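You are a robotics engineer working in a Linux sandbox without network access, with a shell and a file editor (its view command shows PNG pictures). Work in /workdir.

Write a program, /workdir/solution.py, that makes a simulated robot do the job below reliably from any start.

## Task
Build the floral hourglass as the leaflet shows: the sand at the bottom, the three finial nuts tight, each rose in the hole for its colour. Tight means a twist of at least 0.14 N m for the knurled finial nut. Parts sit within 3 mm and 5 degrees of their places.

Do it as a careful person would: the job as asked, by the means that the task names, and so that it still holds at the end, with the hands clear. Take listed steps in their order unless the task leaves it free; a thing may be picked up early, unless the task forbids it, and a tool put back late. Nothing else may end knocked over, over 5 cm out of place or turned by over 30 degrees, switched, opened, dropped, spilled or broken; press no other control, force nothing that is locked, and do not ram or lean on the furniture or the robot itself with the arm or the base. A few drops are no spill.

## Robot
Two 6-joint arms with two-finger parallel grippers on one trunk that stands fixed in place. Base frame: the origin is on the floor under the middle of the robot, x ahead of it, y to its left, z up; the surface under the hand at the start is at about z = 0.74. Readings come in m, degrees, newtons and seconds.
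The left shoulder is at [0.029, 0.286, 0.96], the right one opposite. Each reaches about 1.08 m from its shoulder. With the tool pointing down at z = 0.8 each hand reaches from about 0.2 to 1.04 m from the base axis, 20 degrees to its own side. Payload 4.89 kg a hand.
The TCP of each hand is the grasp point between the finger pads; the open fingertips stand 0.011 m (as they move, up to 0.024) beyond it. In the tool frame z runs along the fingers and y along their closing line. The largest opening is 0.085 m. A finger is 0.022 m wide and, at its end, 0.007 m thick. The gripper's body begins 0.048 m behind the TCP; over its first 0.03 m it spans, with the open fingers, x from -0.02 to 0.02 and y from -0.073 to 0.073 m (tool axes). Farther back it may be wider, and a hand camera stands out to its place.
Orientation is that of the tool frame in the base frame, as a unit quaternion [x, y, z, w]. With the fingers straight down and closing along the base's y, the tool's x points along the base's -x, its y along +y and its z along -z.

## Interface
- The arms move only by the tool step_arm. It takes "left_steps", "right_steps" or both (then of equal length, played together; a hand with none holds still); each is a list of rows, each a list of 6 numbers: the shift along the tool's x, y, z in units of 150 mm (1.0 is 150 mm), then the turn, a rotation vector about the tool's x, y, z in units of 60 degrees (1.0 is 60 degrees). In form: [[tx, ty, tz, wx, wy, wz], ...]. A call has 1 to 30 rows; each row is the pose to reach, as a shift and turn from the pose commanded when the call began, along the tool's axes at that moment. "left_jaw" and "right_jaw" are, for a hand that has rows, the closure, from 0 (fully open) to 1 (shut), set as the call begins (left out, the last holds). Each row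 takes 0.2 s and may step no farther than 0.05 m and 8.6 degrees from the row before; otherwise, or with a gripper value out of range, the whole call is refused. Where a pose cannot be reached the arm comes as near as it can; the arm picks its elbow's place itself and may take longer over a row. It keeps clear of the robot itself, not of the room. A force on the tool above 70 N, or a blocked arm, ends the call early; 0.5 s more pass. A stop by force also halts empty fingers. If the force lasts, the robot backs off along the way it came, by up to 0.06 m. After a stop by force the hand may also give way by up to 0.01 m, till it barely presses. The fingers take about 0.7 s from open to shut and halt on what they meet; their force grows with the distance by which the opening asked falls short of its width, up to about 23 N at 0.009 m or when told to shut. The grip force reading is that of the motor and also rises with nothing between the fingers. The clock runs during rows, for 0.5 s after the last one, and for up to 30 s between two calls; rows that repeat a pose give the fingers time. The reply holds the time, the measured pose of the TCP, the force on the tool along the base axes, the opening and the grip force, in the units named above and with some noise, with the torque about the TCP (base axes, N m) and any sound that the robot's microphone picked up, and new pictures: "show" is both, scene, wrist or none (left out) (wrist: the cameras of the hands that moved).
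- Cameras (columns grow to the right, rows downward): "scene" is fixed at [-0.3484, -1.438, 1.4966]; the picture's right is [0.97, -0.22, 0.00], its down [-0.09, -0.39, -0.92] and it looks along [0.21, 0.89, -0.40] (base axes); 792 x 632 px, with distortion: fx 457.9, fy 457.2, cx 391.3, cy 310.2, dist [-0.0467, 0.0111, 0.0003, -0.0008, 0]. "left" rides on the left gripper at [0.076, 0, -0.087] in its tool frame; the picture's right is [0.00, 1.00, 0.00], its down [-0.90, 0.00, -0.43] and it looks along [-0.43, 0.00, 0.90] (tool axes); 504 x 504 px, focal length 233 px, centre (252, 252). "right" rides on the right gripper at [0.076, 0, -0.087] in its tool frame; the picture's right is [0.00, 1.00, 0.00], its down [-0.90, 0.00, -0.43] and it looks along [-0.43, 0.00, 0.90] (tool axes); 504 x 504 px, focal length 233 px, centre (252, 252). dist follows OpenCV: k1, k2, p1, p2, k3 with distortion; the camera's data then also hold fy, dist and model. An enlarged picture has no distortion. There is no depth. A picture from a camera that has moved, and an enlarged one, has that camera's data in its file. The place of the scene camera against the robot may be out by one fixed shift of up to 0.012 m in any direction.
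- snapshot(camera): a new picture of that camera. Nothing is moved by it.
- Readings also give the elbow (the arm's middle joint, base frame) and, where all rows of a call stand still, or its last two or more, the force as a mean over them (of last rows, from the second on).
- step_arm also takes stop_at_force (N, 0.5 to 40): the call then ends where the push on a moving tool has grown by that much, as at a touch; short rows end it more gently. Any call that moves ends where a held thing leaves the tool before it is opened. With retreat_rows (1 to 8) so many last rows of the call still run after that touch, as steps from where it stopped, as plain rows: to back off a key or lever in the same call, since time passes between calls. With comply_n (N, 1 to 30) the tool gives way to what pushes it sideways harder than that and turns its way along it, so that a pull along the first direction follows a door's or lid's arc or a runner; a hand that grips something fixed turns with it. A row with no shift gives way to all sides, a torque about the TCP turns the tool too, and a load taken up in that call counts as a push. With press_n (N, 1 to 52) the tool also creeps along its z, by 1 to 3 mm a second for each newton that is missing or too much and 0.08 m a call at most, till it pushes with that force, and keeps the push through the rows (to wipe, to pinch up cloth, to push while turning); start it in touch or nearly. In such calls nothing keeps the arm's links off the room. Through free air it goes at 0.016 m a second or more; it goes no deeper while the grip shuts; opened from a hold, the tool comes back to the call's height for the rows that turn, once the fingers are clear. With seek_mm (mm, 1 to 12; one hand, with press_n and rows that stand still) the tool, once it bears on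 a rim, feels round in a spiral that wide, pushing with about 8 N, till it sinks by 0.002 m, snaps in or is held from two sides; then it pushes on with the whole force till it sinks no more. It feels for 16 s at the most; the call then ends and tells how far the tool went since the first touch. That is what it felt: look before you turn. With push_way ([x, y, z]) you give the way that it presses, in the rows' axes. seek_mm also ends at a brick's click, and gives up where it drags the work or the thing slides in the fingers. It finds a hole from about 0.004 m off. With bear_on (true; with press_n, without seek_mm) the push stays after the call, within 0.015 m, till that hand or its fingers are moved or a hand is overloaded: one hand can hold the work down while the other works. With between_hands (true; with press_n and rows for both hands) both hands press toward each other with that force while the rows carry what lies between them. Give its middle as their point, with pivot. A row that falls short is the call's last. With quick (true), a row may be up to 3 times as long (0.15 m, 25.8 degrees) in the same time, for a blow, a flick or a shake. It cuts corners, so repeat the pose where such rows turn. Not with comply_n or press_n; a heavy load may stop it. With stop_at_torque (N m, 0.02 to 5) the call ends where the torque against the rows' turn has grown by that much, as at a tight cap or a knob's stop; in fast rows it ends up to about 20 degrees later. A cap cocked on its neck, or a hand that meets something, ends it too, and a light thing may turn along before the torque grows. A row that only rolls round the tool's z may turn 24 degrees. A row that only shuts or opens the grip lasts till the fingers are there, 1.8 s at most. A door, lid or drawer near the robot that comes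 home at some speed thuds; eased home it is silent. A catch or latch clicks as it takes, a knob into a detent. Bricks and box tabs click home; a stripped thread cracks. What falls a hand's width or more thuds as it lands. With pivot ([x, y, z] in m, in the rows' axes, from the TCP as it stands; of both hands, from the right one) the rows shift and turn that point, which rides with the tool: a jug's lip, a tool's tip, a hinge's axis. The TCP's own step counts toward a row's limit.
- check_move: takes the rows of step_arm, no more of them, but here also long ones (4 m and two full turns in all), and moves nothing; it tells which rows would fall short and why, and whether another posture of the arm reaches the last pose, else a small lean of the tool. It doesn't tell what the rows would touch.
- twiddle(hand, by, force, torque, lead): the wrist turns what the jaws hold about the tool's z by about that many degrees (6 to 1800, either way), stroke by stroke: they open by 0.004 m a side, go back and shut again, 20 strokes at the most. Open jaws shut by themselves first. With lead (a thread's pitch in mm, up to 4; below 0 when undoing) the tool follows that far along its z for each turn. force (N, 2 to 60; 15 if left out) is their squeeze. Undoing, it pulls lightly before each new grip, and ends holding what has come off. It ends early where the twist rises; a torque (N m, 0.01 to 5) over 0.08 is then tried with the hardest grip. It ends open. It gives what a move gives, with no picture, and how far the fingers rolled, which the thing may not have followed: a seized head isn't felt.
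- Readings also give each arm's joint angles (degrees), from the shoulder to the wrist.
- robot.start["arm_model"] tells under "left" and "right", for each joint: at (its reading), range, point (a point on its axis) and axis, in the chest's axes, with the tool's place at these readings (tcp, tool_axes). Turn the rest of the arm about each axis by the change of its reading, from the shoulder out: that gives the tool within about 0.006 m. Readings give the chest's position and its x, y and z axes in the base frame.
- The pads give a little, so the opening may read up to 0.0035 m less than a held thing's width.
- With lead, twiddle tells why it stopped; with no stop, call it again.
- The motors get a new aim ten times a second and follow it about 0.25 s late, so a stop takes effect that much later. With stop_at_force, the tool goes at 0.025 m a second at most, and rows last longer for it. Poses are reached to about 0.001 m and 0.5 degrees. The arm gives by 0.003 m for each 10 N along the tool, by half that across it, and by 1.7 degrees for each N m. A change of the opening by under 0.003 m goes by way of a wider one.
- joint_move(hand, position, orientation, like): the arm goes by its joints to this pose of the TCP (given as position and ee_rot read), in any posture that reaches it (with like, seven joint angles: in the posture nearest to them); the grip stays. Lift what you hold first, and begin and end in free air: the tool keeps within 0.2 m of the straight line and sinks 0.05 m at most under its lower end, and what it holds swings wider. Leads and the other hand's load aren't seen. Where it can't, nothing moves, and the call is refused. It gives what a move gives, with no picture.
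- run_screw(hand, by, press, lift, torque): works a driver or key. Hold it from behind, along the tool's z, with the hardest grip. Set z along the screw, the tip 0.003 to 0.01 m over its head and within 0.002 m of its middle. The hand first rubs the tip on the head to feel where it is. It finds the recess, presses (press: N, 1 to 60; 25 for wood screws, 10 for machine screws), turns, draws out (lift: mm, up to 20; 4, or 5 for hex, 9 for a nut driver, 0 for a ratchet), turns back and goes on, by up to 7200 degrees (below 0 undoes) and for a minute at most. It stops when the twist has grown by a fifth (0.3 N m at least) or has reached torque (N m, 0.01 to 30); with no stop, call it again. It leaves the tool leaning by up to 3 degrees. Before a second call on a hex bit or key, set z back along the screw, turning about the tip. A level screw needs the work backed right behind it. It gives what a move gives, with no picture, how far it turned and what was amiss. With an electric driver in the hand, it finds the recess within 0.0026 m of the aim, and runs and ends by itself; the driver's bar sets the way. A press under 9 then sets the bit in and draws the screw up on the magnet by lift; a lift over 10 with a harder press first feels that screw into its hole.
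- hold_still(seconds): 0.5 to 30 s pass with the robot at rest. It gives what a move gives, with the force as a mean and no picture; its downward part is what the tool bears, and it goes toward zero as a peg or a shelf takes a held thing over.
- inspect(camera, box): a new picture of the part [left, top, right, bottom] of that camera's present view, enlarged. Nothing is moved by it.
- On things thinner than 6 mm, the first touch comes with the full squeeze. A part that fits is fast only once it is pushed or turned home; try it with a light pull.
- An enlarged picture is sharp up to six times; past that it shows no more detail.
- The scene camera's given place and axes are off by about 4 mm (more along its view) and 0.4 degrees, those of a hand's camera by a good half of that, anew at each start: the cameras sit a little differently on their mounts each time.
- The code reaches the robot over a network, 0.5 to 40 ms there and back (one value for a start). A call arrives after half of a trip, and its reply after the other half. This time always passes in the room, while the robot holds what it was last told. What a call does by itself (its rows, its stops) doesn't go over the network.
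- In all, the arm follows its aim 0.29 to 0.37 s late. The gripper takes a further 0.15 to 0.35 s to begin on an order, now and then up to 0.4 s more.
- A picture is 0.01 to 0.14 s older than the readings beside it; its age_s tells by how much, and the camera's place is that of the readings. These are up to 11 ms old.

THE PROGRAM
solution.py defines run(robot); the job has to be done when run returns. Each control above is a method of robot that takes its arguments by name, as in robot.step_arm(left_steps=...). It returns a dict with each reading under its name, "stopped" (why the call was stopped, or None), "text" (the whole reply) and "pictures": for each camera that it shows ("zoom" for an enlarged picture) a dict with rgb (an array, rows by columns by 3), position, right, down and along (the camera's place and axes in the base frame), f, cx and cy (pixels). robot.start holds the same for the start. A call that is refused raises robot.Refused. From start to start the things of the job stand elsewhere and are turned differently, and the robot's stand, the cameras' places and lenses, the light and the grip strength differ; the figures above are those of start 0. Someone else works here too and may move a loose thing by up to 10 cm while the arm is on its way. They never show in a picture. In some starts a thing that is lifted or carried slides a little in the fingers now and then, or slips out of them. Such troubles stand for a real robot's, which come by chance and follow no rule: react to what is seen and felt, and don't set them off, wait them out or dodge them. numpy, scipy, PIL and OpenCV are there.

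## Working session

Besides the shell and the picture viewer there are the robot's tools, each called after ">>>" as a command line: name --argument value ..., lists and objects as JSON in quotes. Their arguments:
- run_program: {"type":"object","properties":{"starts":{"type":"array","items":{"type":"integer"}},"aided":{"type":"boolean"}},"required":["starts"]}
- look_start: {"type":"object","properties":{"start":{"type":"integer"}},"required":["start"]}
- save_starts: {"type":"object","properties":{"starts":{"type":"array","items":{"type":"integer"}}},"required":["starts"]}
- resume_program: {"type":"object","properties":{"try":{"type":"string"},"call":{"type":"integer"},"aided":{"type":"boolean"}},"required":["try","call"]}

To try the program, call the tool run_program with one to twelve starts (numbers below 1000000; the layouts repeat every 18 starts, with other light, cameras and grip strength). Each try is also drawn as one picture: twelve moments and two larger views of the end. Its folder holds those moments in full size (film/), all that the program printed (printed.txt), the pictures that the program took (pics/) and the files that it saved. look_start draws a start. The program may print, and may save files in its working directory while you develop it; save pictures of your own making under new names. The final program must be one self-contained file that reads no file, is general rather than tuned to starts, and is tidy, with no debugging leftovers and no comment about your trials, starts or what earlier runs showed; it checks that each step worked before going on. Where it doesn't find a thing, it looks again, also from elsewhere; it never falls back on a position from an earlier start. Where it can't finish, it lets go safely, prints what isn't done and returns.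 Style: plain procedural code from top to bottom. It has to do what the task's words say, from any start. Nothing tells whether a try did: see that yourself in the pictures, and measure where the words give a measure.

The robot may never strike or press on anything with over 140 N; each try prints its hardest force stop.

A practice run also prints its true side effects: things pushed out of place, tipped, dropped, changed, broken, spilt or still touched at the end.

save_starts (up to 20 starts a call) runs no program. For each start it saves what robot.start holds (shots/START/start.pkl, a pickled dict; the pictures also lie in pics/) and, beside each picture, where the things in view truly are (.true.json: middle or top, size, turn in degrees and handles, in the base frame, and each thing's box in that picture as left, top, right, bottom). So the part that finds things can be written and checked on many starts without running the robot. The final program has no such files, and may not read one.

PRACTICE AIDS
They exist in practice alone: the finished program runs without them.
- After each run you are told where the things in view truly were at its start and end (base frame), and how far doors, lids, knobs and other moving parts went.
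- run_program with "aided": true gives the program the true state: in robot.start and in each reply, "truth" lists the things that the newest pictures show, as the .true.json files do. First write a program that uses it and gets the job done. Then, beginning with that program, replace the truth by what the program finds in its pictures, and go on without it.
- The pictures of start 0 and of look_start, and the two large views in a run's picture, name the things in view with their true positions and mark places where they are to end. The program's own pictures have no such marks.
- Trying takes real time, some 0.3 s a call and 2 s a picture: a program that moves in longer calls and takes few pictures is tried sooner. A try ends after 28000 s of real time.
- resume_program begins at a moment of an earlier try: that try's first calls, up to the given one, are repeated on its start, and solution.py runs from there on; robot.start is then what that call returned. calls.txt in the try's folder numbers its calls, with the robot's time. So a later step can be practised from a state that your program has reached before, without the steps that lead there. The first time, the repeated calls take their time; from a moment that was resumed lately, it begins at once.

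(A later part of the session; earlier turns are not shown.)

```bash
cd /workdir && cat src/45_scene.py src/50_body.py src/60_motion.py
```

```text
# ---------------------------------------------------------------- the scene

def ground(points):
    """The height of the table, the board or the marble base under each point."""
    local = from_base(points)
    on_marble = np.hypot(local[..., 0], np.maximum(np.abs(local[..., 1]) - BASE_STRAIGHT, 0)) < BASE_RADIUS + 1
    low, high = world["board"]
    on_board = (local[..., :2] > low).all(-1) & (local[..., :2] < high).all(-1)
    return world["base"][2] - np.where(on_marble, 0, np.where(on_board, BASE_THICK, BASE_THICK + BOARD_THICK))


def ground_grid(low, high):
    """Points on the ground over a rectangle of the base's frame."""
    plane = on_base(grid(np.arange(low[0], high[0], CELL), np.arange(low[1], high[1], CELL), 0))
    plane[..., 2] = ground(plane)
    return plane


def find_board(views):
    """The rectangle of the board under the base: where its warm rim ends on each side."""
    runs = np.arange(-300, 300, CELL), np.arange(-600, 600, CELL)
    total, count = 0, 0
    for view in views:
        value, valid = flatten(view, field(view, "warm"), on_base(grid(*runs, -BASE_THICK)))
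        total = total + valid * np.clip(np.gradient(cv2.GaussianBlur(value, (0, 0), 1)), -0.3, 0.3)
        count = count + valid
    slope = total / np.maximum(count, 2)
    slopes = np.median(slope[0][:, np.abs(runs[1]) < 300], 1), np.median(slope[1][np.abs(runs[0]) < 100], 0)
    world["board"] = np.array([[run[np.argmax(-side * rise * (side * run > own + 15))] for run, rise, own
                                in zip(runs, slopes, (BASE_RADIUS, BASE_STRAIGHT + BASE_RADIUS))] for side in (-1, 1)])
    log("board", world["board"].ravel())  #D


def raised_points(triple):
    """Points above the table on which three neighbouring views agree, by trying one height after another."""
    first, view, last = triple
    rows = int(view["middle"][1] + FREE_VIEW * view["focal"])
    way = rays(view, np.dstack(np.meshgrid(np.arange(view["image"].shape[1]), np.arange(rows))))
    way /= -way[..., 2:]
    details = []
    for each in triple:
        light = cv2.GaussianBlur(each["image"][..., 0], (0, 0), 0.6)
        details.append(np.tanh((light - cv2.GaussianBlur(light, (0, 0), 2)) / 0.1))
    own = details[1][:rows]
    table = world["base"][2] - BASE_THICK - BOARD_THICK
    drops = 1 / np.linspace(1 / (view["eye"][2] - table + 900), 1 / 140, 170)
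    corners = way[[0, 0, -1, -1], [0, -1, -1, 0]]
    costs = np.zeros((len(drops), *own.shape), np.float32)
    for k, drop in enumerate(drops):
        points = view["eye"] + drop * corners
        for each, detail in ((first, details[0]), (last, details[2])):
            warp = cv2.getPerspectiveTransform(*(np.float32(project(v, points)) for v in (each, view)))
            seen = cv2.warpPerspective(detail[:rows], warp, own.shape[::-1], borderValue=2)
            costs[k] += cv2.blur((seen - own) ** 2, (5, 5))
    best, least = costs.argmin(0), costs.min(0)
    for k in range(len(drops)):
        costs[k][np.abs(best - k) < 5] = np.inf
    energy = cv2.blur(own ** 2, (5, 5))
    sure = (energy > 0.02) & (least < 0.5 * energy) & (least < 0.45 * costs.min(0))
    points = view["eye"] + (way * drops[best][..., None])[sure]
    return points[points[:, 2] > table + 22]


def find_surroundings(triples):
    """Columns of spheres under all that is tall and large round the board."""
    points = np.vstack([raised_points(triple) for triple in triples])
    points = points[ground(points) < world["base"][2] - BASE_THICK - 1]
    known = np.vstack([part_spheres(part) for part in world["parts"]] + [np.zeros((1, 4))])
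    points = points[cKDTree(known[:, :3]).query(points)[0] > 14]
    points = points[cKDTree(points).query_ball_point(points, 7, return_length=True) >= 10]
    cells, index = np.unique(np.round(points / 9).astype(int), axis=0, return_inverse=True)
    points = np.column_stack([ndimage.mean(points[:, k], index.ravel(), range(len(cells))) for k in range(3)])
    tree = cKDTree(points)
    groups = connected_components(tree.sparse_distance_matrix(tree, 22))[1]
    points = points[np.bincount(groups)[groups] >= 25]
    below = np.vstack([points - drop * UP for drop in (15, 30, 45, 60)])
    below = below[np.unique(np.round(below / 15), axis=0, return_index=True)[1]]
    return spheres(np.vstack([points, below[below[:, 2] > ground(below)]]), 5)


def fixtures():
    """Spheres along the rods, the ring, the stands and the edges of the base and the board."""
    rods = [rod + np.outer(np.arange(ROD_TOP - ROD_RADIUS, 0, -4), UP) for rod in RODS]
    low, high = world["board"]
    board = grid(np.linspace(low[0], high[0], 50), np.linspace(low[1], high[1], 140), -BASE_THICK)
    edges = [stadium(120)[0] - drop * UP for drop in (0, 8, 16)] + [board[0], board[-1], board[:, 0], board[:, -1]]
    edges.append(rings([(9, 29), (9, 26), (4, 29)], np.zeros(3), UP, 36))
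    found = [spheres(on_base(np.vstack(rods)), ROD_RADIUS), spheres(on_base(np.vstack(edges)), -1.5)]
    for part in world["parts"]:
        if part["kind"] in STANDS:
            top = body(part["kind"])[0][0]
            found.append(spheres(rings([(top, r) for r in (8, 15, 22)], part["centre"], UP, 24), 0))
    return np.vstack(found)


@functools.lru_cache
def surface(kind):
    """Points all over a part, in its own frame."""
    profile = np.array(body(kind), float)
    profile = np.vstack([profile[0] * (1, 0), profile, profile[-1] * (1, 0)])
    run = np.append(0, np.cumsum(length(np.diff(profile, axis=0))))
    spacing = 7 if profile[:, 1].max() > 22 else 4.5
    at = np.union1d(np.arange(0, run[-1], spacing), run if len(run) < 13 else run[[1, -2]])
    circles = zip(np.interp(at, run, profile[:, 0]), np.interp(at, run, profile[:, 1]))
    return np.vstack([rings([c], np.zeros(3), UP, int(6.3 * c[1] / spacing) + 1) for c in circles])


def part_spheres(part):
    if part["kind"] in ("pin", "stub"):
        foot = vec(*part["centre"][:2], world["base"][2] - BASE_THICK)
        return spheres(foot + np.outer([2, 5, 8, 11], UP), 2.5)
    return spheres(part["centre"] + surface(part["kind"]) @ part["axes"].T, 0.3)


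def overlap(a, b):
    """Whether two fits take up the same room."""
    for one, two in ((a, b), (b, a)):
        middle = one["centre"] + np.mean(coloured_piece(one["kind"]), 0)[0] * axis_of(one)
        local = (middle - two["centre"]) @ two["axes"]
        place, radius = np.array(body(two["kind"])).T
        reach = radius.max() if two["kind"] == "plate" else np.interp(local[2], place, radius)
        if place[0] - 12 < local[2] < place[-1] + 5 and length(local[:2]) < reach + 1:
            return True
    return False


def spot_parts(views, kinds, low, high):
    """All fair fits of these kinds within a rectangle of the base's frame, the best first."""
    plane = ground_grid(low, high)
    fits = []
    for kind in kinds:
        taken = world["parts"] + world["placed"] + [fit for fit in fits if fit["score"] > 0.7]
        spots = [spot for spot in likely_spots(views, kind, plane)
                 if not any(overlap(make_part("stub", spot), part) for part in taken)]
        if kind not in JOB_KINDS:
            spots = [spot for spot in spots if np.abs(from_base(spot)[2] - 12 + BASE_THICK) < 1
                     and np.ptp(ground(spot + shift_grid(8, 16))) < 1]
        for spot in spots[:2 * COUNTS[kind] + 5]:
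            fit = fit_resting(views, kind, spot)
            if fit and fit["score"] > (0.33 if kind in JOB_KINDS else 0.55):
                fits.append(fit)
    return sorted(fits, key=lambda fit: -fit["score"] - (fit["kind"] not in ("pin", "stub")))


def take_stock(fits):
    """Add the best fits to the list of parts, as long as some of their kind are unaccounted for."""
    for fit in fits:
        known = world["parts"] + world["placed"]
        in_tower = length(from_base(fit["centre"])[:2]) < 52 and not world["placed"]
        in_eyelet = cdist([from_base(fit["centre"])[:2]], EYELETS[:, :2]).min() < 4
        if sum(part["kind"] == fit["kind"] for part in known) < COUNTS[fit["kind"]] \
                and not in_tower and not in_eyelet and not any(overlap(fit, part) for part in known):
            world["parts"].append(fit)
            log("  found", desc(fit))  #D
# ---------------------------------------------------------------- the robot's body and free room

def fingertip(gap):
    """How far the fingertips stand beyond the TCP at that opening."""
    return np.sqrt(60 ** 2 - (gap / 2 - 5) ** 2) - 36


@functools.lru_cache
def gripper_boxes(gap):
    """Low and high corners of boxes round the gripper, in the tool frame; fingers and palm come first."""
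    g, tip = gap / 2, fingertip(gap)
    knuckle = 63 + 0.3 * g
    halves = [(11, g, g + 7, tip - 7, tip), (11, g, g + 13, tip - 38, tip - 7), (14, g, g + 30, tip - 50, tip - 38),
              (18, g, knuckle - 6, -48, tip - 50), (21, 0, knuckle, -92, -48)]
    boxes = [(-x, min(s * y0, s * y1), z0, x, max(s * y0, s * y1), z1) for x, y0, y1, z0, z1 in halves for s in (1, -1)]
    boxes += [(-41, -41, -150, 41, 41, -82), (-58, -21, -124, -29, 21, -80),
              (59, -26, -130, 102, 26, -78), (30, -22, -130, 63, 22, -108)]
    boxes = np.array(boxes, float)
    return boxes[:, :3], boxes[:, 3:]


def load_boxes(held):
    """Low and high corners of boxes round the slices of a held part."""
    place, radius = np.array(body(held["kind"])).T
    at = np.linspace(place[0], place[-1], 7)
    profile = zip(at, ndimage.maximum_filter1d(np.interp(np.linspace(at[0], at[-1], 25), place, radius), 5)[::4])
    points = rings(list(profile), held["centre"], axis_of(held), 24).reshape(7, 24, 3)
    slices = np.hstack([points[:-1], points[1:]])
    return slices.min(1), slices.max(1)


def posture(hand, position, axes):
    """The wrist's roll angle and spheres along the arm for a tool pose, or None if it is out of easy reach."""
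    shoulder = world["shoulder"][hand]
    offset = -WRIST_OFFSET * np.sign(shoulder[1])
    wrist = position - WRIST_TO_TCP * axes[:, 2]
    out = length((wrist - shoulder)[:2])
    if out < 1.4 * WRIST_OFFSET:
        return None
    ahead = heading(bearing(wrist - shoulder) - np.degrees(np.arcsin(offset / out)))
    aside = vec(-ahead[1], ahead[0], 0)
    link = cross(axes[:, 2], aside)
    if length(link) < 0.45:
        return None
    link = unit(link)
    knuckle = wrist - WRIST_LINK * link
    forearm_end = knuckle - offset * aside
    span = forearm_end - shoulder
    if not 190 < length(span) < UPPER_ARM + FOREARM - 18 or span @ ahead < 40:
        return None
    rise = np.arccos((UPPER_ARM ** 2 + span @ span - FOREARM ** 2) / (2 * UPPER_ARM * length(span)))
    elbow = shoulder + UPPER_ARM * turn_by(-rise * aside) @ unit(span)
    roll = np.degrees(np.arctan2(link @ axes[:, 1], -link @ axes[:, 0]))
    centres = np.vstack([wrist + np.outer([70, 30, -20], axes[:, 2]), np.linspace(wrist, knuckle - 15 * link, 3)[1:],
                         np.linspace(knuckle, forearm_end, 3)[1:], np.linspace(forearm_end, elbow, 8)[1:]])
    if centres[:, 1].min() - ARM_RADIUS < SIDE_LIMITS[0] or centres[:, 1].max() + ARM_RADIUS > SIDE_LIMITS[1]:
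        return None
    return roll, spheres(centres, ARM_RADIUS)


def spheres(centres, radius):
    return np.column_stack([centres, np.broadcast_to(radius, len(centres))])


def arm_spheres(hand, position, axes):
    """Spheres round an arm and its gripper, with the berth the other arm should give them."""
    local = vec([0, 45, -5], [0, -45, -5], [0, 45, -60], [0, -45, -60], [-20, 0, -110], [70, 0, -105], [0, 0, -40])
    arm = posture(hand, position, axes)
    found = [spheres(position + local @ axes.T, 40)] + ([arm[1]] if arm else [])
    return np.vstack(found) + vec(0, 0, 0, 25)


def distance_to_boxes(low, high, local, radii, most=30):
    """The least distance, up to `most`, between some boxes and some spheres (their centres as three rows)."""
    near = np.maximum(low.min(0)[:, None] - local, local - high.max(0)[:, None]).max(0) - radii < most
    local, radii = np.float32(local[:, near]), radii[near]
    middle, half = np.float32([high + low, high - low]).transpose(0, 2, 1)[..., None] / 2
    outside = [np.abs(local[k] - middle[k]) - half[k] for k in range(3)]
    inside = np.minimum(np.maximum(np.maximum(outside[0], outside[1]), outside[2]), 0)
    distance = np.sqrt(sum(np.maximum(each, 0) ** 2 for each in outside)) + inside
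    return (distance.min(0) - radii).min(initial=most)


def clearance(hand, position, axes, gap, cloud, load=None):
    """The least distance (30 at most) from gripper, load and arm to a cloud of spheres and to the ground.

    The ground is known so well that it counts as 3 mm farther off.
    """
    arm = posture(hand, position, axes)
    if arm is None or abs(arm[0]) > ROLL_LIMIT:
        return -99.0
    low, high = gripper_boxes(gap)
    if load is not None:
        low, high = np.vstack([low, load[0]]), np.vstack([high, load[1]])
    corners = position + (low[:, None] + CUBE * (high - low)[:, None]).reshape(-1, 3) @ axes.T
    lowest = arm[1][:, 2].min() - ARM_RADIUS
    least = min(30, (corners[:, 2] - ground(corners)).min() + 3, lowest - world["base"][2],
                SIDE_LIMITS[1] + 15 - corners[:, 1].max())
    least = distance_to_boxes(low, high, axes.T @ (cloud.T[:3] - position[:, None]), cloud[:, 3], least)
    tall = cloud[cloud[:, 2] + cloud[:, 3] > lowest - least]
    return (cdist(arm[1][:, :3], tall[:, :3]).min(0) - tall[:, 3] - ARM_RADIUS).min(initial=least)


def obstacles(hand, without=None):
    """Spheres over all that a hand must keep clear of while the other waits at its post."""
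    things = [part_spheres(part) for part in world["parts"] + world["placed"] if part is not without]
    return np.asfortranarray(np.vstack(things + [world["fixed"], arm_spheres(other(hand), *watch_post(other(hand)))]))


def in_sight(eye, point, cloud, width):
    """Whether a beam of that width gets from the eye to near the point."""
    way = unit(eye - point)
    along = (cloud[:, :3] - point) @ way
    aside = length(cloud[:, :3] - point - np.outer(along, way)) - cloud[:, 3]
    return not ((along > 30) & (along < length(eye - point)) & (aside < width / 2)).any()
# ---------------------------------------------------------------- moving and looking

def call(control, **arguments):
    """Use one of the robot's controls and keep its readings."""
    world["reply"] = getattr(world["robot"], control)(**arguments)
    trace(control, arguments)  #D
    return world["reply"]


def pose(hand):
    return tool_pose(world["reply"], hand)


def opening(hand):
    return 1000 * world["reply"][hand + "_finger_gap"]


def wrist_roll(hand):
    return world["reply"][hand + "_joint angles"][-1]


def other(hand):
    return HANDS[1 - HANDS.index(hand)]


def tool_axes(side, lean=0):
    """Fingers down with the camera toward the bearing `side`; the wrist then leans that way."""
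    return turn(UP, side) @ turn(EY, lean) @ np.diag([1.0, -1, -1])


def between(hand, start, end, step=47.0, step_angle=8.2):
    """Poses from one pose to another, with the wrist rolling the way that stays within its range."""
    tilt = cv2.Rodrigues(swing(start[1][:, 2], end[1][:, 2]))[0][:, 0]
    rest = (turn_by(tilt) @ start[1]).T @ end[1]
    roll = bearing(rest[:, 0])
    first, last = posture(hand, *start), posture(hand, *end)
    if first and last:
        roll += 360 * round((last[0] - first[0] - roll) / 360)
    count = int(max(length(end[0] - start[0]) / step, np.hypot(np.degrees(length(tilt)), roll) / step_angle)) + 1
    return [(start[0] + t * (end[0] - start[0]), turn_by(t * tilt) @ start[1] @ turn(UP, t * roll))
            for t in np.arange(1, count + 1) / count]


def play(paths, rest=2, gaps=None, **options):
    """Run each hand along its list of poses and let it come to rest; True unless the robot stopped it."""
    count = max(len(path) for path in paths.values()) + rest
    origin = {hand: pose(hand) for hand in paths}
    for hand, gap in (gaps or {}).items():
        options[hand + "_jaw"] = float(np.clip(1 - gap / OPEN, 0, 1))
    for first in range(0, count, 30):
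        for hand, path in paths.items():
            position, axes = origin[hand]
            poses = (path + [path[-1]] * (count - len(path)))[first:first + 30]
            options[hand + "_steps"] = [
                np.r_[(p - position) @ axes / 150, np.degrees(Rotation.from_matrix(axes.T @ r).as_rotvec()) / 60].tolist()
                for p, r in poses]
            origin[hand] = poses[-1]
        if call("step_arm", **options)["stopped"]:
            return False
    return True


def move(hand, position, axes=None, step=47.0, gap=None, **options):
    """Go straight to a pose."""
    start = pose(hand)
    path = between(hand, start, (position, start[1] if axes is None else axes), step)
    return play({hand: path}, gaps=None if gap is None else {hand: gap}, **options)


def shift(hand, by, **options):
    return move(hand, pose(hand)[0] + by, **options)


def set_gap(hand, gap):
    shift(hand, np.zeros(3), gap=gap, rest=0)


def settle(hand, position, axes, within=0.5):
    """Correct the tool until its reading is at the pose."""
    for _ in range(4):
        now, now_axes = pose(hand)
        if length(now - position) < within and max(map(angle, now_axes.T, axes.T)) < 0.6:
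            break
        if not move(hand, position, axes, rest=1):
            return False
        within += 0.1
    return True


def picture(hand, box=None):
    """A view from a hand's camera, whole or of a part enlarged."""
    robot = world["robot"]
    if box is None:
        taken = robot.snapshot(camera=hand)["pictures"][hand]
    else:
        taken = robot.inspect(camera=hand, box=[int(x) for x in box])["pictures"]["zoom"]
    return make_view(taken, hand, world["reply"])


def close_up(hand, point, size):
    """An enlarged view that shows `size` mm round a point."""
    position, axes = pose(hand)
    x, y, depth = CAMERA_AXES @ ((point - position) @ axes - CAMERA_AT)
    scale = FOCAL / max(depth, 1)
    half = np.clip(round(scale * size / 2), 42, 252)
    u, v = np.clip(np.round(252 + scale * vec(x, y)), half, 504 - half)
    return picture(hand, [u - half, v - half, u + half, v + half])


def viewpoint(target, side, distance, slant, lean=0):
    """The tool pose that puts the camera at a distance from the target, `slant` from straight above it."""
    axes = tool_axes(side, lean)
    eye = target + distance * turn(UP, side) @ turn(EY, slant) @ UP
    return eye - axes @ CAMERA_AT, axes


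def roll(hand, degrees, **options):
    """Turn the tool about its own axis only."""
    position, axes = pose(hand)
    count = int(abs(degrees) / 23.5) + 1
    return play({hand: [(position, axes @ turn(UP, degrees * (k + 1) / count)) for k in range(count)]}, **options)


def within_reach(hand, position, axes):
    """The pose, drawn level toward the shoulder as far as the arm needs."""
    back = unit((world["shoulder"][hand] - position) * vec(1, 1, 0))
    for by in range(0, 400, 10):
        if posture(hand, position + by * back, axes):
            return position + by * back, axes
    return position, axes


def travel(hand, position, axes, held=None, gap=None):
    """Take a hand, with what it holds, round all obstacles to a pose."""
    load = load_boxes(held) if held else None
    path = plan_route(hand, (position, axes), obstacles(hand), max(opening(hand), gap or 0), load)
    if not play({hand: path}, gaps=None if gap is None else {hand: gap}):
        raise RuntimeError("the %s arm was stopped on its way: %s" % (hand, world["reply"]["stopped"]))


def make_way(hand):
    """Send the other hand to its post."""
    idle = other(hand)
    post = watch_post(idle)
    if length(pose(idle)[0] - post[0]) > 8:
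        cloud = np.vstack([obstacles(idle), arm_spheres(hand, *pose(hand))])
        play({idle: plan_route(idle, post, cloud, OPEN, None)}, gaps={idle: OPEN})


def lower(hand, position, axes, touch_heights, force):
    """Feel straight down to a pose, slowly where a touch is likely; True if nothing was met."""
    path, height = [], pose(hand)[0][2] - position[2]
    while height > 0 or not path:
        height = max(height - (1.5 if min(abs(height - 2 - h) for h in touch_heights) < 5.5 else 5), 0)
        path.append((position + height * UP, axes))
    return play({hand: path}, stop_at_force=force)


def push_felt(hand):
    """The mean force on a tool at rest."""
    return np.array(call("hold_still", seconds=0.5)[hand + "_mean force"])


def move_both(poses):
    """Take both hands to poses high over the table."""
    if not play({hand: between(hand, pose(hand), within_reach(hand, *to)) for hand, to in zip(HANDS, poses)}):
        raise RuntimeError("an arm met something high over the table")
```

```bash
cd /workdir && cat src/70_survey.py src/80_plan.py
```

```text
# ---------------------------------------------------------------- taking stock

def begin(robot):
    start = robot.start
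    chest = np.array(start["chest position"])
    world.clear()
    world.update(robot=robot, reply=start, parts=[], placed=[], fixed=np.zeros((0, 4)), work_side=0, searches=0,
                 shoulder={hand: 1000 * (chest + start["arm_model"][hand]["point"][0]) for hand in HANDS},
                 mount={hand: np.zeros(10) for hand in HANDS}, cast={hand: vec(5, 0, 0.2) for hand in HANDS})


def find_base():
    """Look down from high up, from one place after another, until the base is seen."""
    views = []
    for x, y in ((620, 0), (450, 0), (760, 0), (620, 180), (620, -180)):
        move_both([(vec(x, y + side * 220, TABLE_Z + 400), tool_axes(180, 10)) for side in (1, -1)])
        views += [picture(hand) for hand in HANDS]
        if spot_base(views):
            return
    raise RuntimeError("the marble base is not to be seen")


def scan_table(offset=np.zeros(3)):
    """Views of the whole work area from a grid of places above it."""
    views = []
    for row, x in enumerate((-170, -60, 50)):
        for y in (-170, 0, 170)[::1 - 2 * (row % 2)]:
            move_both([viewpoint(world["base"] + offset + vec(x, y + side * 255, 0), 180, 410, 0, 4 * row)
                       for side in (1, -1)])
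            views += [picture(hand, SURVEY_BOX) for hand in HANDS]
    return views


def scan_surroundings():
    """For each hand, three views from places close together of what stands behind and beside the board."""
    triples = {hand: [] for hand in HANDS}
    for x, y in ((-20, 30), (-20, -30), (-80, -30)):
        move_both([viewpoint(world["base"] + vec(x, y + side * 270, 0), 180, 410, 0, 28) for side in (1, -1)])
        for hand in HANDS:
            triples[hand].append(picture(hand))
    return list(triples.values())


def watch_post(hand):
    """Where an idle hand waits: on its own side with all three rods in view, farther off for work on that side."""
    sign = 1 if hand == "left" else -1
    farther = [(120, 520), (105, 500), (110, 470)] if sign * world["work_side"] > 60 else []
    for side, distance in farther + [(120, 420)]:
        post = viewpoint(world["base"] + 80 * UP, sign * side, distance, 65, 36)
        if posture(hand, *post):
            break
    return post


def scan_base():
    """Near views of the base from many sides, by each hand in turn."""
    views = []
    for hand, sign in zip(HANDS, (1, -1)):
        middle = world["base"] + 40 * UP
        over = viewpoint(middle, 180 + sign * 100, 250, 18)
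        move_both([over if h == hand else watch_post(h) for h in HANDS])
        for k in range(3):
            if k:
                roll(hand, sign * 115)
            views.append(close_up(hand, middle, 220))
        move(hand, *viewpoint(middle, sign * 100, 280, 45, 30))
        views.append(close_up(hand, middle, 220))
        move(hand, *watch_post(hand))
        views.append(close_up(hand, middle, 220))
    return views


def survey():
    """Find the base, the cameras' errors, the parts and what stands round them."""
    find_base()
    views, triples = scan_table(), scan_surroundings()
    spot_base(views)
    measure_cast(views)
    near = scan_base()
    if calibrate(near) < 0.6 and calibrate(scan_base()) < 0.6:
        raise RuntimeError("the base's rods and holes are not to be made out")
    for view in views + sum(triples, []):
        aim(view)
    find_board(views)
    take_stock(spot_parts(views, COUNTS, *WORK_AREA))
    world["fixed"] = np.vstack([find_surroundings(triples), fixtures()])
    dump("survey")  #D


def search():
    """Look over the whole table again, from other places, for all the parts that are still loose."""
    log("SEARCH")  #D
    world["searches"] += 1
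    for hand in HANDS:
        make_way(hand)
    views = scan_table(40 * heading(137.5 * world["searches"]) - vec(0, 30, 0))
    world["parts"] = [part for part in world["parts"] if part["kind"] not in JOB_KINDS]
    kinds = [kind for kind in JOB_KINDS if sum(part["kind"] == kind for part in world["placed"]) < COUNTS[kind]]
    take_stock(spot_parts(views, kinds, *WORK_AREA))


def near_views(hand, point, size, without=None):
    """Two near views of a point, from places well apart."""
    cloud = obstacles(hand, without)
    best = (-np.inf, None)
    for lean, distance, side in itertools.product((0, 18, 36), (190, 235, 290, 360), (180, 120, 240)):
        cost = distance / 8 + lean / 4 + abs(side - 180) / 8
        if 40 - cost <= best[0]:
            continue
        axes, posts = tool_axes(side, lean), []
        for way in unit(vec([-0.15, 0.4, 1], [-0.15, -0.4, 1], [-0.4, 0, 1], [0.12, 0, 1])):
            position = point - axes @ (CAMERA_AT + distance * way)
            if clearance(hand, position, axes, OPEN, cloud) >= 20:
                posts.append((position, way, in_sight(position + axes @ CAMERA_AT, point, cloud, size / 3)))
        for a, b in itertools.combinations(posts, 2):
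            merit = min(angle(a[1], b[1]), 40) - cost - 25 * (2 - a[2] - b[2])
            if merit > best[0]:
                best = merit, [a[0], b[0]], axes
    if best[1] is None:
        raise RuntimeError("there is no place to look from")
    views = []
    for position in sorted(best[1], key=lambda position: length(position - pose(hand)[0])):
        travel(hand, position, best[2], gap=OPEN)
        views.append(close_up(hand, point, size))
    return views
# ---------------------------------------------------------------- planning

def carried(held, position, axes):
    """Where a part held in the tool frame is, for a tool pose."""
    return dict(held, centre=position + axes @ held["centre"], axes=axes @ held["axes"])


def as_held(part, position, axes):
    """A part in the frame of a tool pose; one that fits either way up gets its nearer end as its top."""
    held = dict(part, centre=(part["centre"] - position) @ axes, axes=axes.T @ part["axes"])
    if part["kind"] in REVERSIBLE and axis_of(held)[2] > 0:
        held["axes"] = held["axes"] @ turn(EY, 180)
    return held


def delivery(held, target, side):
    """The tool pose, with the camera toward `side`, that brings a held part to a target."""
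    axes = tool_axes(side)
    if held["kind"] == "plate":
        error = bearing(axes @ held["axes"][:, 0]) - bearing(world["base_axes"][:, 0])
        axes = turn(UP, -wrap(3 * error) / 3) @ axes
    axis = axes @ axis_of(held)
    axes = swing(axis, axis_of(make_part(None, None, target["tilt"], bearing(axis)))) @ axes
    return target["centre"] - axes @ held["centre"], axes


def room_merit(room):
    """Zero for plenty of room, falling steeply where it gets tight."""
    return min(2 * (room - 4.5), (room - 12) / 10, 0)


def plan_delivery(hand, held, target, cloud, to_beat=-15):
    """The best side from which to bring a held part to a target: (merit, side), or (-99, None)."""
    if target.get("on_rod"):
        cloud = np.asfortranarray(cloud[length((cloud[:, :3] - target["centre"])[:, :2]) > 1])
    highest = max(target["entry"] + 60, 165 - from_base(target["centre"])[2] if "kind" in target else 0)
    heights = np.append(target["release"] + vec(0, 8, 20, 40), np.linspace(target["entry"] + 40, highest, 3))
    wanted, slack = (-ROLL_LIMIT, 60) if target.get("kind") == "nut" else (wrist_roll(hand), 400)
    best = (-99, None)
    for side in bearing(world["base_axes"][:, 0]) + np.arange(0, 360, 15):
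        position, axes = delivery(held, target, side)
        cost = (angle(axes[:, 2], -UP) / 45) ** 2
        if -cost <= to_beat:
            break
        arm = posture(hand, position, axes)
        cost += abs(arm[0] - wanted) / slack if arm else 99
        room = 12
        for height in heights:
            if room_merit(room) - cost > to_beat:
                room = min(room, clearance(hand, position + height * UP, axes, held["width"] + RELEASE_MARGIN, cloud))
        if room > 1 and room_merit(room) - cost > to_beat:
            best = to_beat, _ = room_merit(room) - cost, side
    return best


def rests(hand, part, cloud):
    """Targets at a free spot of the board, where a part can be put down to be taken anew."""
    low, high = world["board"]
    sign = 1 if hand == "left" else -1
    spots = on_base(grid(np.arange(low[0] + 60, high[0] - 60, 15), np.arange(low[1] + 60, high[1] - 60, 15), -BASE_THICK))
    spots = spots[(sign * from_base(spots)[..., 1] > -20) & (ground(spots) < world["base"][2] - 1)]
    low_things = cloud[cloud[:, 2] < world["base"][2] + ROD_TOP]
    room = cKDTree(low_things[:, :2]).query(spots[:, :2])[0]
    from_tower = length((spots - world["base"])[:, :2])
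    reach = length((spots - world["shoulder"][hand])[:, :2])
    spot = spots[np.argmax(np.minimum(room, 60) + 0.25 * np.minimum(from_tower, 220) - 0.04 * np.abs(reach - 520))]
    if part["kind"] in ROSES:
        tilts = {66: 0, 80: 0.5, 90: 2.5}
    elif part["kind"] in ("nut", "glass"):
        tilts = {0: 0, 12: 3, 90: 9}
    else:
        tilts = {0: 0}
    return [{"centre": spot - hull_points(make_part(part["kind"], np.zeros(3), tilt))[:, 2].min() * UP,
             "tilt": tilt, "entry": 0, "release": 0 if part["kind"] in ("glass", "sleeve") else 3, "cost": cost + 6} for tilt, cost in tilts.items()]


def holds(hand, part):
    """All ways to hold a part, the handiest first: (cost, key for what is alike in the hand, position, axes, width)."""
    kind, tilt = part["kind"], angle(axis_of(part), UP)
    frame = make_part(kind, None, tilt, bearing(axis_of(part)) if 3 < tilt < 177 else 0)["axes"]
    foreign = 3 * ramp(from_base(part["centre"])[1] * (-1 if hand == "left" else 1), -40, 150)
    found = []
    for side, slant in itertools.product(range(0, 360, 15), range(-176, 177, 8)):
        axes = frame @ tool_axes(side, slant)
        lean = angle(axes[:, 2], -UP)
        if lean > 62 or abs(axes[2, 1]) > 0.5:
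            continue
        arm = posture(hand, part["centre"] - 15 * axes[:, 2], axes)
        if arm is None or abs(arm[0]) > ROLL_LIMIT:
            continue
        cost = foreign + 1.5 * (lean / 45) ** 2 + 4 * abs(axes[2, 1]) + abs(arm[0] - wrist_roll(hand)) / 400
        cost += sum(3 * ramp(np.trace(axes.T @ failed), 2.3, 2.9) for failed in part.get("failed", ()))
        if kind in ROSES:
            cost += 1.5 * ramp(slant, 20, 0)
        for k, (place, depth, width) in enumerate(GRIPS[kind]):
            for offset in (0, 3.5, -3.5, 7, -7) if lean > 15 or 15 < tilt < 165 else (0,):
                position = part["centre"] + place * frame[:, 2] - axes @ vec(offset, 0, fingertip(width) - depth)
                found.append((cost + 0.8 * k + 0.25 * abs(offset), (slant, k, offset), position, axes, width))
    return sorted(found, key=lambda hold: hold[0])


def plan_hold(hand, held, targets, cloud, to_beat):
    """Where a part held like this had best go, its seat (the first target) or a rest: (merit, target)."""
    own = part_spheres(held)
    best = (-99, None)
    if distance_to_boxes(*gripper_boxes(held["width"] + 6), own.T[:3], own[:, 3]) < 1.5:
        return best
    slant = angle(axis_of(held), -UP)
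    by_its_top = held["width"] > 10 and (vec(0, 0, 12) - held["centre"]) @ axis_of(held) > -10
    fits_so = by_its_top and slant < STEEPEST_HOLD.get(held["kind"], 56) + 3
    for target in targets if fits_so else targets[1:]:
        cost = target.get("cost", 0)
        if -cost > to_beat and abs(slant - target["tilt"]) < 75:
            merit = plan_delivery(hand, held, target, cloud, to_beat + cost)[0] - cost
            if merit > to_beat:
                best = to_beat, _ = merit, target
    return best


def plan_pick(part, seat):
    """The best way to pick a part up, with the target it can then be brought to, or None."""
    best, to_beat = None, -28
    nearer = nearer_hand(part["centre"])
    for hand in (nearer, other(nearer)) if abs(from_base(part["centre"])[1]) < 150 else (nearer,):
        cloud = obstacles(hand, part)
        targets, onward = [seat] + rests(hand, part, cloud), {}
        for cost, key, position, axes, width in holds(hand, part):
            for margin, dearer in ((16, 0), (10, 1)):
                room = 12
                for height, gap in [(height, width + margin) for height in (0, 12, 30, APPROACH)] + [(0, width)]:
                    if onward.get(key, [0])[0] + room_merit(room) - cost - dearer > to_beat:
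                        room = min(room, clearance(hand, position + height * UP, axes, gap, cloud))
                merit = room_merit(room) - cost - dearer
                if merit > to_beat and key not in onward:
                    held = dict(as_held(part, position, axes), width=width)
                    onward[key] = plan_hold(hand, held, targets, cloud, to_beat + cost)
                if merit > to_beat and merit + onward[key][0] > to_beat:
                    to_beat = merit + onward[key][0] + 0.3
                    best = {"hand": hand, "position": position, "axes": axes, "width": width, "gap": width + margin,
                            "target": onward[key][1]}
                    best.update(merit=to_beat - 0.3, why=(key, float(round(room, 1)), float(round(cost, 1)), float(round(onward[key][0], 1))))  #D
    return best


def plan_route(hand, goal, cloud, gap, load):
    """Poses from where the hand is to a goal: straight, or else up, across and down as low as is clear."""
    start = pose(hand)
    ends = [clearance(hand, *end, gap, cloud, load) for end in (start, goal)]
    top = max(start[0][2], goal[0][2])
    home = on_base(vec(-50, 240 if hand == "left" else -240, 0)), tool_axes(180)
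    routes = [[start, goal]]
    for vias in ([], [(start[0], goal[1])], [(goal[0], start[1])], [home]):
        for height in top + vec(0, 25, 50, 80, 120, 170, 230):
            across_at = [within_reach(hand, vec(*stop[0][:2], height), stop[1]) for stop in [start] + vias + [goal]]
            routes.append([start] + across_at + [goal])
    for berth, stops in itertools.product((20, 8), routes):
        legs = list(zip(stops, stops[1:]))
        if all(clearance(hand, position, axes, gap, cloud, load) >= min(
                berth, *(min(room - 3, -3) + 0.4 * length((position - end[0])[:2]) for room, end in zip(ends, (start, goal))))
               for leg in legs for position, axes in between(hand, *leg, 22)):
            log("    route", len(stops), berth, stops[1][0][2] - top)  #D
            return [each for leg in legs for each in between(hand, *leg)]
    log("NO ROUTE", start[0], goal[0], ends, posture(hand, *start) is None, start[1][:, 2], goal[1][:, 2])  #D
    raise RuntimeError("no clear way for the %s arm" % hand)
```

```bash
cd /workdir && cat src/85_handle.py src/90_job.py; cat build.py dev/debug.py dev/x_part.py dev/ed.py dev/sum.py
```

```text
# ---------------------------------------------------------------- picking up

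def forget(part):
    world["parts"] = [each for each in world["parts"] if each is not part]


def extent(kind):
    return 2 * length(np.array(body(kind))).max()


def nearer_hand(point):
    return "left" if from_base(point)[1] > 0 else "right"


def next_part(kind):
    """The loose part of that kind which looks easiest to take."""
    for _ in range(3):
        loose = [part for part in world["parts"] if part["kind"] == kind]
        if loose:
            return min(loose, key=awkwardness)
        search()
    raise LookupError("no loose %s is to be found" % NAMES[kind])


def awkwardness(part):
    others = np.vstack([part_spheres(each) for each in world["parts"] if each is not part] + [world["fixed"]])
    room = cKDTree(others[:, :3]).query(hull_points(part))[0].min()
    return 30 * len(part.get("failed", ())) + angle(axis_of(part), UP) / 6 - min(room, 25) - 20 * part["score"]


def look_closely(part):
    """A part fitted anew to two near views, and those views."""
    kind, hand = part["kind"], nearer_hand(part["centre"])
    make_way(hand)
    views = near_views(hand, part["centre"], extent(kind) + 50, part)
    forget(part)
    spot = part["centre"] + np.mean(coloured_piece(kind), 0)[0] * axis_of(part)
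    upright = abs(axis_of(part)[2]) > 0.99
    again = as_resting(refine(views, part, 3, turn_spread=(0.3, 0.3, 5) if upright else (10, 10, 10)))
    fit = max(again, fit_resting(views, kind, spot) or again, key=lambda each: each["score"])
    log("  look", desc(part), "->", desc(fit), floating(fit), [v["id"] for v in views])  #D
    if fit["score"] < 0.4:
        search()
        raise RuntimeError("the %s is not where it was" % NAMES[kind])
    fit.update(failed=part.get("failed", []), centre=fit["centre"] - np.clip(floating(fit) / 2, -1.5, 1.5) * UP)
    world["parts"].append(fit)
    return fit, views


def pick(part, views, plan):
    """Take a part as planned and lift it."""
    hand, axes, name = plan["hand"], plan["axes"], NAMES[part["kind"]]
    make_way(hand)
    part["failed"].append(axes)
    travel(hand, plan["position"] + APPROACH * UP, axes, gap=plan["gap"])
    view = close_up(hand, part["centre"], extent(part["kind"]) + 30)
    fit = refine(views + [view] * 3, part, 2, (2, 2, 0.3), (0.3, 0.3, 2))
    log("  last look", desc(fit), quality([view], fit), view["id"])  #D
    if sum(len(edge[0]) for edge in part_edges(view, fit)) > 20 and quality([view], fit) < 0.25:
        raise RuntimeError("the %s has moved" % name)
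    position = plan["position"] + fit["centre"] - part["centre"]
    settle(hand, position + APPROACH * UP, axes, 1.0)
    if not lower(hand, position, axes, [0], 5):
        if pose(hand)[0][2] > position[2] + 3:
            raise RuntimeError("the fingers met something above the %s" % name)
        shift(hand, 1.5 * UP)
    set_gap(hand, 0)
    log("  gripped", opening(hand), plan["width"], pose(hand)[0] - position)  #D
    if not -2.5 - 0.2 * plan["width"] < opening(hand) - plan["width"] < 5:
        set_gap(hand, plan["gap"])
        raise RuntimeError("the fingers missed the %s" % name)
    forget(part)
    world["held"] = dict(as_held(fit, *pose(hand)), hand=hand, width=opening(hand), failed=part["failed"])
    if not shift(hand, 12 * UP, step=4, stop_at_force=12, rest=0) or not shift(hand, (APPROACH - 12) * UP, step=15, rest=0):
        raise RuntimeError("the %s did not come up" % name)
    check_hold()


def check_hold():
    held = world["held"]
    if opening(held["hand"]) < min(1.5, held["width"] / 2):
        raise RuntimeError("the %s slipped out" % NAMES[held["kind"]])


# ---------------------------------------------------------------- the part in the hand

def held_view(camera):
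    """A view of the held part, in the frame of the tool that holds it."""
    held = world["held"]
    position, axes = pose(held["hand"])
    view = close_up(camera, position + axes @ held["centre"], extent(held["kind"]) + 40)
    return dict(view, eye=(view["eye"] - position) @ axes, axes=view["axes"] @ axes,
                grippers=[((p - position) @ axes, axes.T @ r, gap) for p, r, gap in view["grippers"]])


def measure_held(views):
    """Find how the part sits in the fingers; it may have slid or turned between them."""
    held = world["held"]
    kind = held["kind"]
    grip = vec(0, 0, fingertip(held["width"]) - 7)
    loose = kind in ROSES or kind == "bead"
    spreads = (5, 3 if kind in ROSES else 1, 5), (10, 10, 10) if loose else (0.3, 5, 3)
    fit = refine(views, held, 4 if kind in ROSES else 2.5, *spreads)
    guesses = [dict(held, centre=grip + turn(EY, a) @ (held["centre"] - grip), axes=turn(EY, a) @ held["axes"])
               for a in range(-48, 49, 6)]
    slid = refine(views, best_guess(views, guesses, shift_grid(12, 1.5)[:, [0, 2, 1]], 1.5), 2.5, *spreads)
    log("  held", [(f["centre"] - held["centre"], round(angle(axis_of(f), axis_of(held)), 1), [round(quality([v], f), 2) for v in views]) for f in (fit, slid)], [v["id"] for v in views])  #D
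    if slid["score"] > fit["score"] + 0.05:
        fit = slid
    if fit["score"] > 0.25:
        world["held"] = fit
    dump("held")  #D


def hover(target, height):
    """Bring the held part to a height over a target; the side from which it goes there."""
    held = world["held"]
    hand = held["hand"]
    merit, side = plan_delivery(hand, held, target, obstacles(hand))
    if side is None:
        raise RuntimeError("there is no room to put the %s as it is held" % NAMES[held["kind"]])
    log("  deliver", merit, side)  #D
    position, axes = delivery(held, target, side)
    travel(hand, position + height * UP, axes, held)
    check_hold()
    return side


def show_rose(seat):
    """Measure the held rose high over its seat, where its stem is seen from two sides."""
    held = world["held"]
    hand = held["hand"]
    cloud, load = obstacles(hand), load_boxes(held)
    high = dict(seat, centre=vec(*seat["centre"][:2], world["base"][2] + 190))
    final = plan_delivery(hand, held, seat, cloud)[1] or 0
    sides = [side for side in final + np.arange(-180, 180, 15)
             if clearance(hand, *delivery(held, high, side), held["width"], cloud, load) > 10]
    last = min(sides, key=lambda side: abs(side - final), default=final)
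    first = min(sides, key=lambda side: abs(abs(side - last) - 65), default=last)
    square_on = abs(np.sin(np.radians(last - bearing(pose(other(hand))[0] - seat["centre"]))))
    views = []
    for side in [last] if square_on > 0.65 and axis_of(held)[0] < -0.25 else [first, last]:
        travel(hand, *delivery(held, high, side), held)
        views.append(held_view(other(hand)))
    measure_held(views + [held_view(hand)])


def let_go():
    """Open the fingers a little and draw the hand straight up."""
    held = world.pop("held")
    set_gap(held["hand"], max(held["width"], opening(held["hand"])) + RELEASE_MARGIN)
    rise(held["hand"])


def rise(hand, by=APPROACH):
    shift(hand, by * UP, step=14, rest=0)


def set_down(target):
    """Put the held part on the board, to be taken anew."""
    hand = world["held"]["hand"]
    side = hover(target, 35)
    position, axes = delivery(world["held"], target, side)
    settle(hand, position + 35 * UP, axes, 1.0)
    lower(hand, position - 10 * UP, axes, [10, 4], 3.5)
    part = carried(world["held"], *pose(hand))
    let_go()
    world["parts"].append(dict(part, failed=[]))


# ---------------------------------------------------------------- fitting

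def height_over(seat):
    held = world["held"]
    return carried(held, *pose(held["hand"]))["centre"][2] - seat["centre"][2]


def slide_in(seat, position, axes):
    """Feel the held part down into its seat, giving way to what guides it; True once it is in."""
    hand = world["held"]["hand"]
    settle(hand, position + (seat["entry"] + 6) * UP, axes, 0.3)
    free = push_felt(hand)
    depth = seat["release"] or -5
    for force in (4, 5, 6, 8):
        before = height_over(seat)
        through = lower(hand, position + depth * UP, axes, [seat["entry"] - depth, -depth], force)
        check_hold()
        push = (push_felt(hand) - free) * vec(1, 1, 0)
        log("  slide", through, height_over(seat), "entry", seat["entry"], push)  #D
        if through or height_over(seat) < seat.get("lands", 2.5):
            return True
        if before - height_over(seat) < 1 and length(push) < 1.5 and height_over(seat) > seat["entry"] - 3:
            break
        position = vec(*pose(hand)[0][:2], position[2]) + unit(push) * min(0.3 * length(push), 1)
        move(hand, vec(*position[:2], pose(hand)[0][2] + 2), axes)
    return False


def insert(seat):
    """Bring the held part into its seat: measure, aim and feel, and try round about where it will not go."""
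    hand, kind = world["held"]["hand"], seat["kind"]
    offsets = [np.zeros(3)] * 2 + list(1.4 * heading(np.arange(5) * 144.0)) + list(2.8 * heading(np.arange(9) * 160.0))
    for attempt, offset in enumerate(offsets):
        if attempt in (0, 1, 7):
            if kind in ROSES:
                show_rose(seat)
            side = hover(seat, seat["entry"] + 22)
            if kind not in ROSES:
                measure_held([held_view(camera) for camera in HANDS])
        position, axes = delivery(world["held"], seat, side)
        if slide_in(seat, position + offset, axes) and (kind != "nut" or start_thread(hand)):
            return
        rise(hand, seat["entry"] + 6 - height_over(seat))
    raise RuntimeError("the %s does not go in" % NAMES[kind])


def start_thread(hand):
    """Give the nut its first turn under a light push; True if it then holds against a light pull."""
    shift(hand, -THREAD_LEAD * UP, rest=0)
    roll(hand, ROLL_LIMIT - wrist_roll(hand), stop_at_torque=0.1, rest=0)
    height = pose(hand)[0][2]
    shift(hand, 1.6 * UP, step=0.9)
    pull = -push_felt(hand)[2]
    log("  thread", pull, pose(hand)[0][2] - height)  #D
    shift(hand, -GIVE * pull * UP, rest=0)
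    return pull > 1.5


def screw_on(seat):
    """Run the nut down its thread in long strokes with a light grip, then tighten it; True if it got tight."""
    hand, width = world["held"]["hand"], world["held"]["width"]
    stroke = 2 * ROLL_LIMIT * THREAD_LEAD / 360
    while height_over(seat) > 0.3:
        set_gap(hand, width + 5)
        roll(hand, -ROLL_LIMIT - wrist_roll(hand), rest=0)
        shift(hand, -stroke * UP, gap=width - 4, rest=5)
        if not roll(hand, 2 * ROLL_LIMIT, stop_at_torque=0.1, rest=0):
            break
        log("  stroke", height_over(seat), world["reply"][hand + "_wrist_force"])  #D
    for _ in range(5):
        why = call("twiddle", hand=hand, by=360, torque=TIGHT, lead=THREAD_LEAD)["stopped"]
        log("  twiddle", height_over(seat), world["reply"]["fingers rolled"], why)  #D
        if why:
            break
    del world["held"]
    rise(hand)
    return "torque asked" in (why or "")


def is_seated(hand, seat):
    """Whether the pictures show the part in its seat."""
    part = make_part(seat["kind"], seat["centre"])
    views = [close_up(camera, seat["centre"], extent(seat["kind"]) + 40) for camera in (hand, other(hand))]
    fits = [refine([view], part, 2.5, (1, 1, 1), (2, 2, 2)) for view in views]
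    log("  seated", [(fit["centre"] - part["centre"], round(fit["score"], 2)) for fit in fits], [v["id"] for v in views])  #D
    return True
# ---------------------------------------------------------------- the job

def seats():
    """The leaflet's steps in order. Heights over the seat: where a part enters, and where it is let go."""
    def seat(kind, place, height, entry, release=0, **more):
        return dict(more, kind=kind, centre=on_base(place + height * UP), tilt=0, entry=entry, release=release)

    middle = np.zeros(3)
    steps = [seat("glass", middle, 52.3, 9), seat("cup", middle, 102.3, 7)]
    for kind, height in (("sleeve", 22.5), ("bead", 53.4), ("sleeve", 84.4)):
        half = body(kind)[-1][0]
        steps += [seat(kind, rod, height, ROD_TOP + half - height, max(ROD_TOP - 30 - half - height, 0), on_rod=True)
                  for rod in RODS]
    steps += [seat("plate", middle, 121.3, 12.7)]
    steps += [seat("nut", rod, 124.3, 6.7, on_rod=True, lands=10) for rod in RODS]
    steps += [seat(colour, eyelet, 4.3, 20) for colour, eyelet in zip(EYELET_COLOURS, EYELETS)]
    return steps + [seat("orange", middle, 139.8, 20)]


def recover():
    """After a setback: get both hands up, and put down what is still held."""
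    held = world.get("held")
    if held and opening(held["hand"]) < min(1.5, held["width"] / 2):
        del world["held"]
        rise(held["hand"])
        search()
    elif held:
        hand = held["hand"]
        cloud = obstacles(hand)
        set_down(max(rests(hand, held, cloud), key=lambda rest: plan_delivery(hand, held, rest, cloud)[0] - rest["cost"]))


def fit_part(seat):
    """Get a part of the right kind into a seat, by way of the board if it has to be taken anew."""
    kind = seat["kind"]
    for _ in range(12):
        try:
            recover()
            part, views = look_closely(next_part(kind))
            world["work_side"] = from_base(seat["centre"])[1]
            plan = plan_pick(part, seat)
            if plan is None:
                part["failed"].append(np.eye(3))
                raise RuntimeError("there is no way to take the %s" % NAMES[kind])
            log("  plan", plan["hand"], plan["merit"], plan["why"], "lean", angle(plan["axes"][:, 2], -UP), "direct" if plan["target"] is seat else plan["target"])  #D
            pick(part, views, plan)
            if plan["target"] is not seat:
                set_down(plan["target"])
                continue
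            insert(seat)
            if kind == "nut":
                screw_on(seat)
            else:
                if kind in ROSES:
                    shift(plan["hand"], -4 * UP, step=1, stop_at_force=7)
                let_go()
            if is_seated(plan["hand"], seat):
                world["placed"].append(make_part(kind, seat["centre"]))
                return
        except RuntimeError as setback:
            print("Trying again:", setback)
            log("SETBACK", setback)  #D
    raise LookupError("the %s could not be fitted" % NAMES[kind])


def run(robot):
    begin(robot)
    survey()
    for seat in choose(seats()):
        log("STEP", seat["kind"], seat["centre"])  #D
        dump("step")  #D
        fit_part(seat)
    for hand in HANDS:
        make_way(hand)
"""python3 build.py final | dev [extra.py ...]"""
import glob,sys,re
text='\n\n'.join(open(f).read() for f in sorted(glob.glob('/workdir/src/*.py')))
if sys.argv[1]=='final':
    text=''.join(l for l in text.splitlines(True) if not l.rstrip().endswith('#D'))
else:
    text+='\n\n'+open('/workdir/dev/debug.py').read()+''.join('\n\n'+open(f).read() for f in sys.argv[2:])
compile(text,'solution.py','exec')
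open('/workdir/solution.py','w').write(text); print(len(text.splitlines()),'lines')
import pickle, time
np.set_printoptions(precision=1, suppress=True, linewidth=250)
_log = open('log.txt', 'w')
_views = open('views.pkl', 'wb')
_n = {'view': 0, 'call': 0}
def log(*a):
    t = world['reply']['clock'] if 'reply' in world else 0
    print('%6.1f' % t, *[round(float(x), 2) if isinstance(x, (float, np.floating)) else x for x in a], file=_log, flush=True)
def trace(control, a):
    r = world['reply']; _n['call'] += 1
    for h in HANDS:
        if h + '_steps' in a or a.get('hand') == h:
            log('      .', _n['call'], h[0], len(a.get(h + '_steps', [])), {k: (round(v, 2) if isinstance(v, float) else v) for k, v in a.items() if 'steps' not in k and k != 'push_way'}, pose(h)[0], 'F', r[h + '_wrist_force'], 'Tz', r[h + '_wrist_torque'][2], 'gap', opening(h), 'j7', r[h + '_joint angles'][-1], r['stopped'] or '',
                *[(k, v) for k, v in r.items() if not k.startswith(('left', 'right', 'chest', 'clock', 'text', 'pictures', 'truth', 'stopped'))])
_make_view = make_view
def make_view(picture, hand, reply):
    v = _make_view(picture, hand, reply)
    _n['view'] += 1; _n['call'] += 1; v['id'] = _n['view']
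    pic = dict(picture); pic['rgb'] = cv2.imencode('.png', np.asarray(picture['rgb']))[1]
    pickle.dump(('view', v['id'], pic, hand, {k: x for k, x in reply.items() if k.startswith(('left', 'right', 'clock'))}), _views); _views.flush()
    log('      v', v['id'], hand[0])
    return v
def dump(tag):
    pickle.dump(('world', tag, {k: v for k, v in world.items() if k not in ('robot', 'reply', 'views')}, {k: x for k, x in world['reply'].items() if k.startswith(('left', 'right', 'clock'))}), _views); _views.flush()
def desc(p): return '%s(%.1f,%.1f,%.1f t%.0f/%.0f s%.2f)'%(p['kind'],*p['centre'],angle(axis_of(p),UP),bearing(axis_of(p)),p.get('score',0))

def choose(s): return s
_run = run
def run(robot):
    import traceback
    try: _run(robot)
    except Exception:
        log(traceback.format_exc()); print(traceback.format_exc()[-400:])
    dump('end')
def choose(s): return [s[k] for k in (0, 1, 2, 5, 15, 17)]
def sub(f,a,b,n=1):
    f='/workdir/src/'+[x for x in __import__('os').listdir('/workdir/src') if x.startswith(f)][0] if len(f)==2 else f
    t=open(f).read(); assert t.count(a)>=1,(f,a); open(f,'w').write(t.replace(a,b) if n==0 else t.replace(a,b,n))
def put(f,name,text):
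    """replace a whole function"""
    import re,os
    f='/workdir/src/'+[x for x in os.listdir('/workdir/src') if x.startswith(f)][0]
    t=open(f).read(); i=t.index('def %s('%name); m=re.search(r'\n\n\n(?=def |# -)',t[i:]); j=i+m.end() if m else len(t)
    text=text.strip('\n')
    t=t[:i]+(text+('\n\n\n' if m else '\n') if text else '')+t[j:]
    open(f,'w').write(t.rstrip('\n')+'\n')
"""one line per step"""
import sys,re
import numpy as np
num=lambda s:[float(x) for x in re.findall(r'-?\d+\.?\d*',re.sub(r'float\d+','',s))]
for r in sys.argv[1:]:
    print('==',r); out=''; F=(0,0)
    for l in open(f'/workdir/runs/{r}/log.txt'):
        w=l.split()
        if len(w)<2: continue
        k=w[1]; rest=l.split(k,1)[1]
        if k=='STEP':
            if out: print(out,'F%.0f@%d'%F if F[0]>5 else '')
            out='%4.0f %s'%(float(w[0]),w[2][:5]); F=(0,0)
        elif not out: continue
        elif k=='.':
            f=num(rest.split(' F ')[1].split(']')[0]); F=max(F,(np.hypot(*f[:2]),int(w[2])))
        elif k=='look': m=re.findall(r't(\d+)/\S+ s(\S+)\)',rest)[1]; out+=' [t%s %s'%(m[0],m[1][1:])
        elif k=='plan': out+=' %s%.0f%s]'%(w[2][0],float(w[3]),'' if 'direct' in l else 'S')
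        elif k=='held':
            n=num(rest.split('])]')[0]); n=n[:len(n)//2]; out+=' h(%g,%g,%g|%.0f|%s)'%(*n[:4],','.join('%.0f'%(10*x) for x in n[4:]))
        elif k=='slide': n=num(rest); out+=' %s%.0f'%(w[2][0],n[0])+('(%.0f,%.0f)'%(n[2],n[3]) if np.hypot(n[2],n[3])>1.5 else '')
        elif k=='seated': n=num(rest); out+=' s%.0f,%.0f'%(10*n[3],10*n[7])
        elif k=='thread': out+=' th%s'%w[2]
        elif k=='stroke': out+=' /%.1f'%float(w[2])
        elif k=='twiddle': out+=' tw%.1f:%s%s'%(float(w[2]),w[3][:-2],'!' if 'asked' in l else '' if 'None' in l else '?'+rest[-40:].strip())
        elif k=='follow': n=num(rest); out+=' b(%g,%g,%g|%.0f)'%(*n[:3],10*n[3])
        elif k in('SETBACK','SEARCH'): out+=' '+k[:4]+':'+rest.strip()[-22:]
        if len(out)>420: out=out[:420]
    print(out,'F%.0f@%d'%F,'end',l[:20])
```

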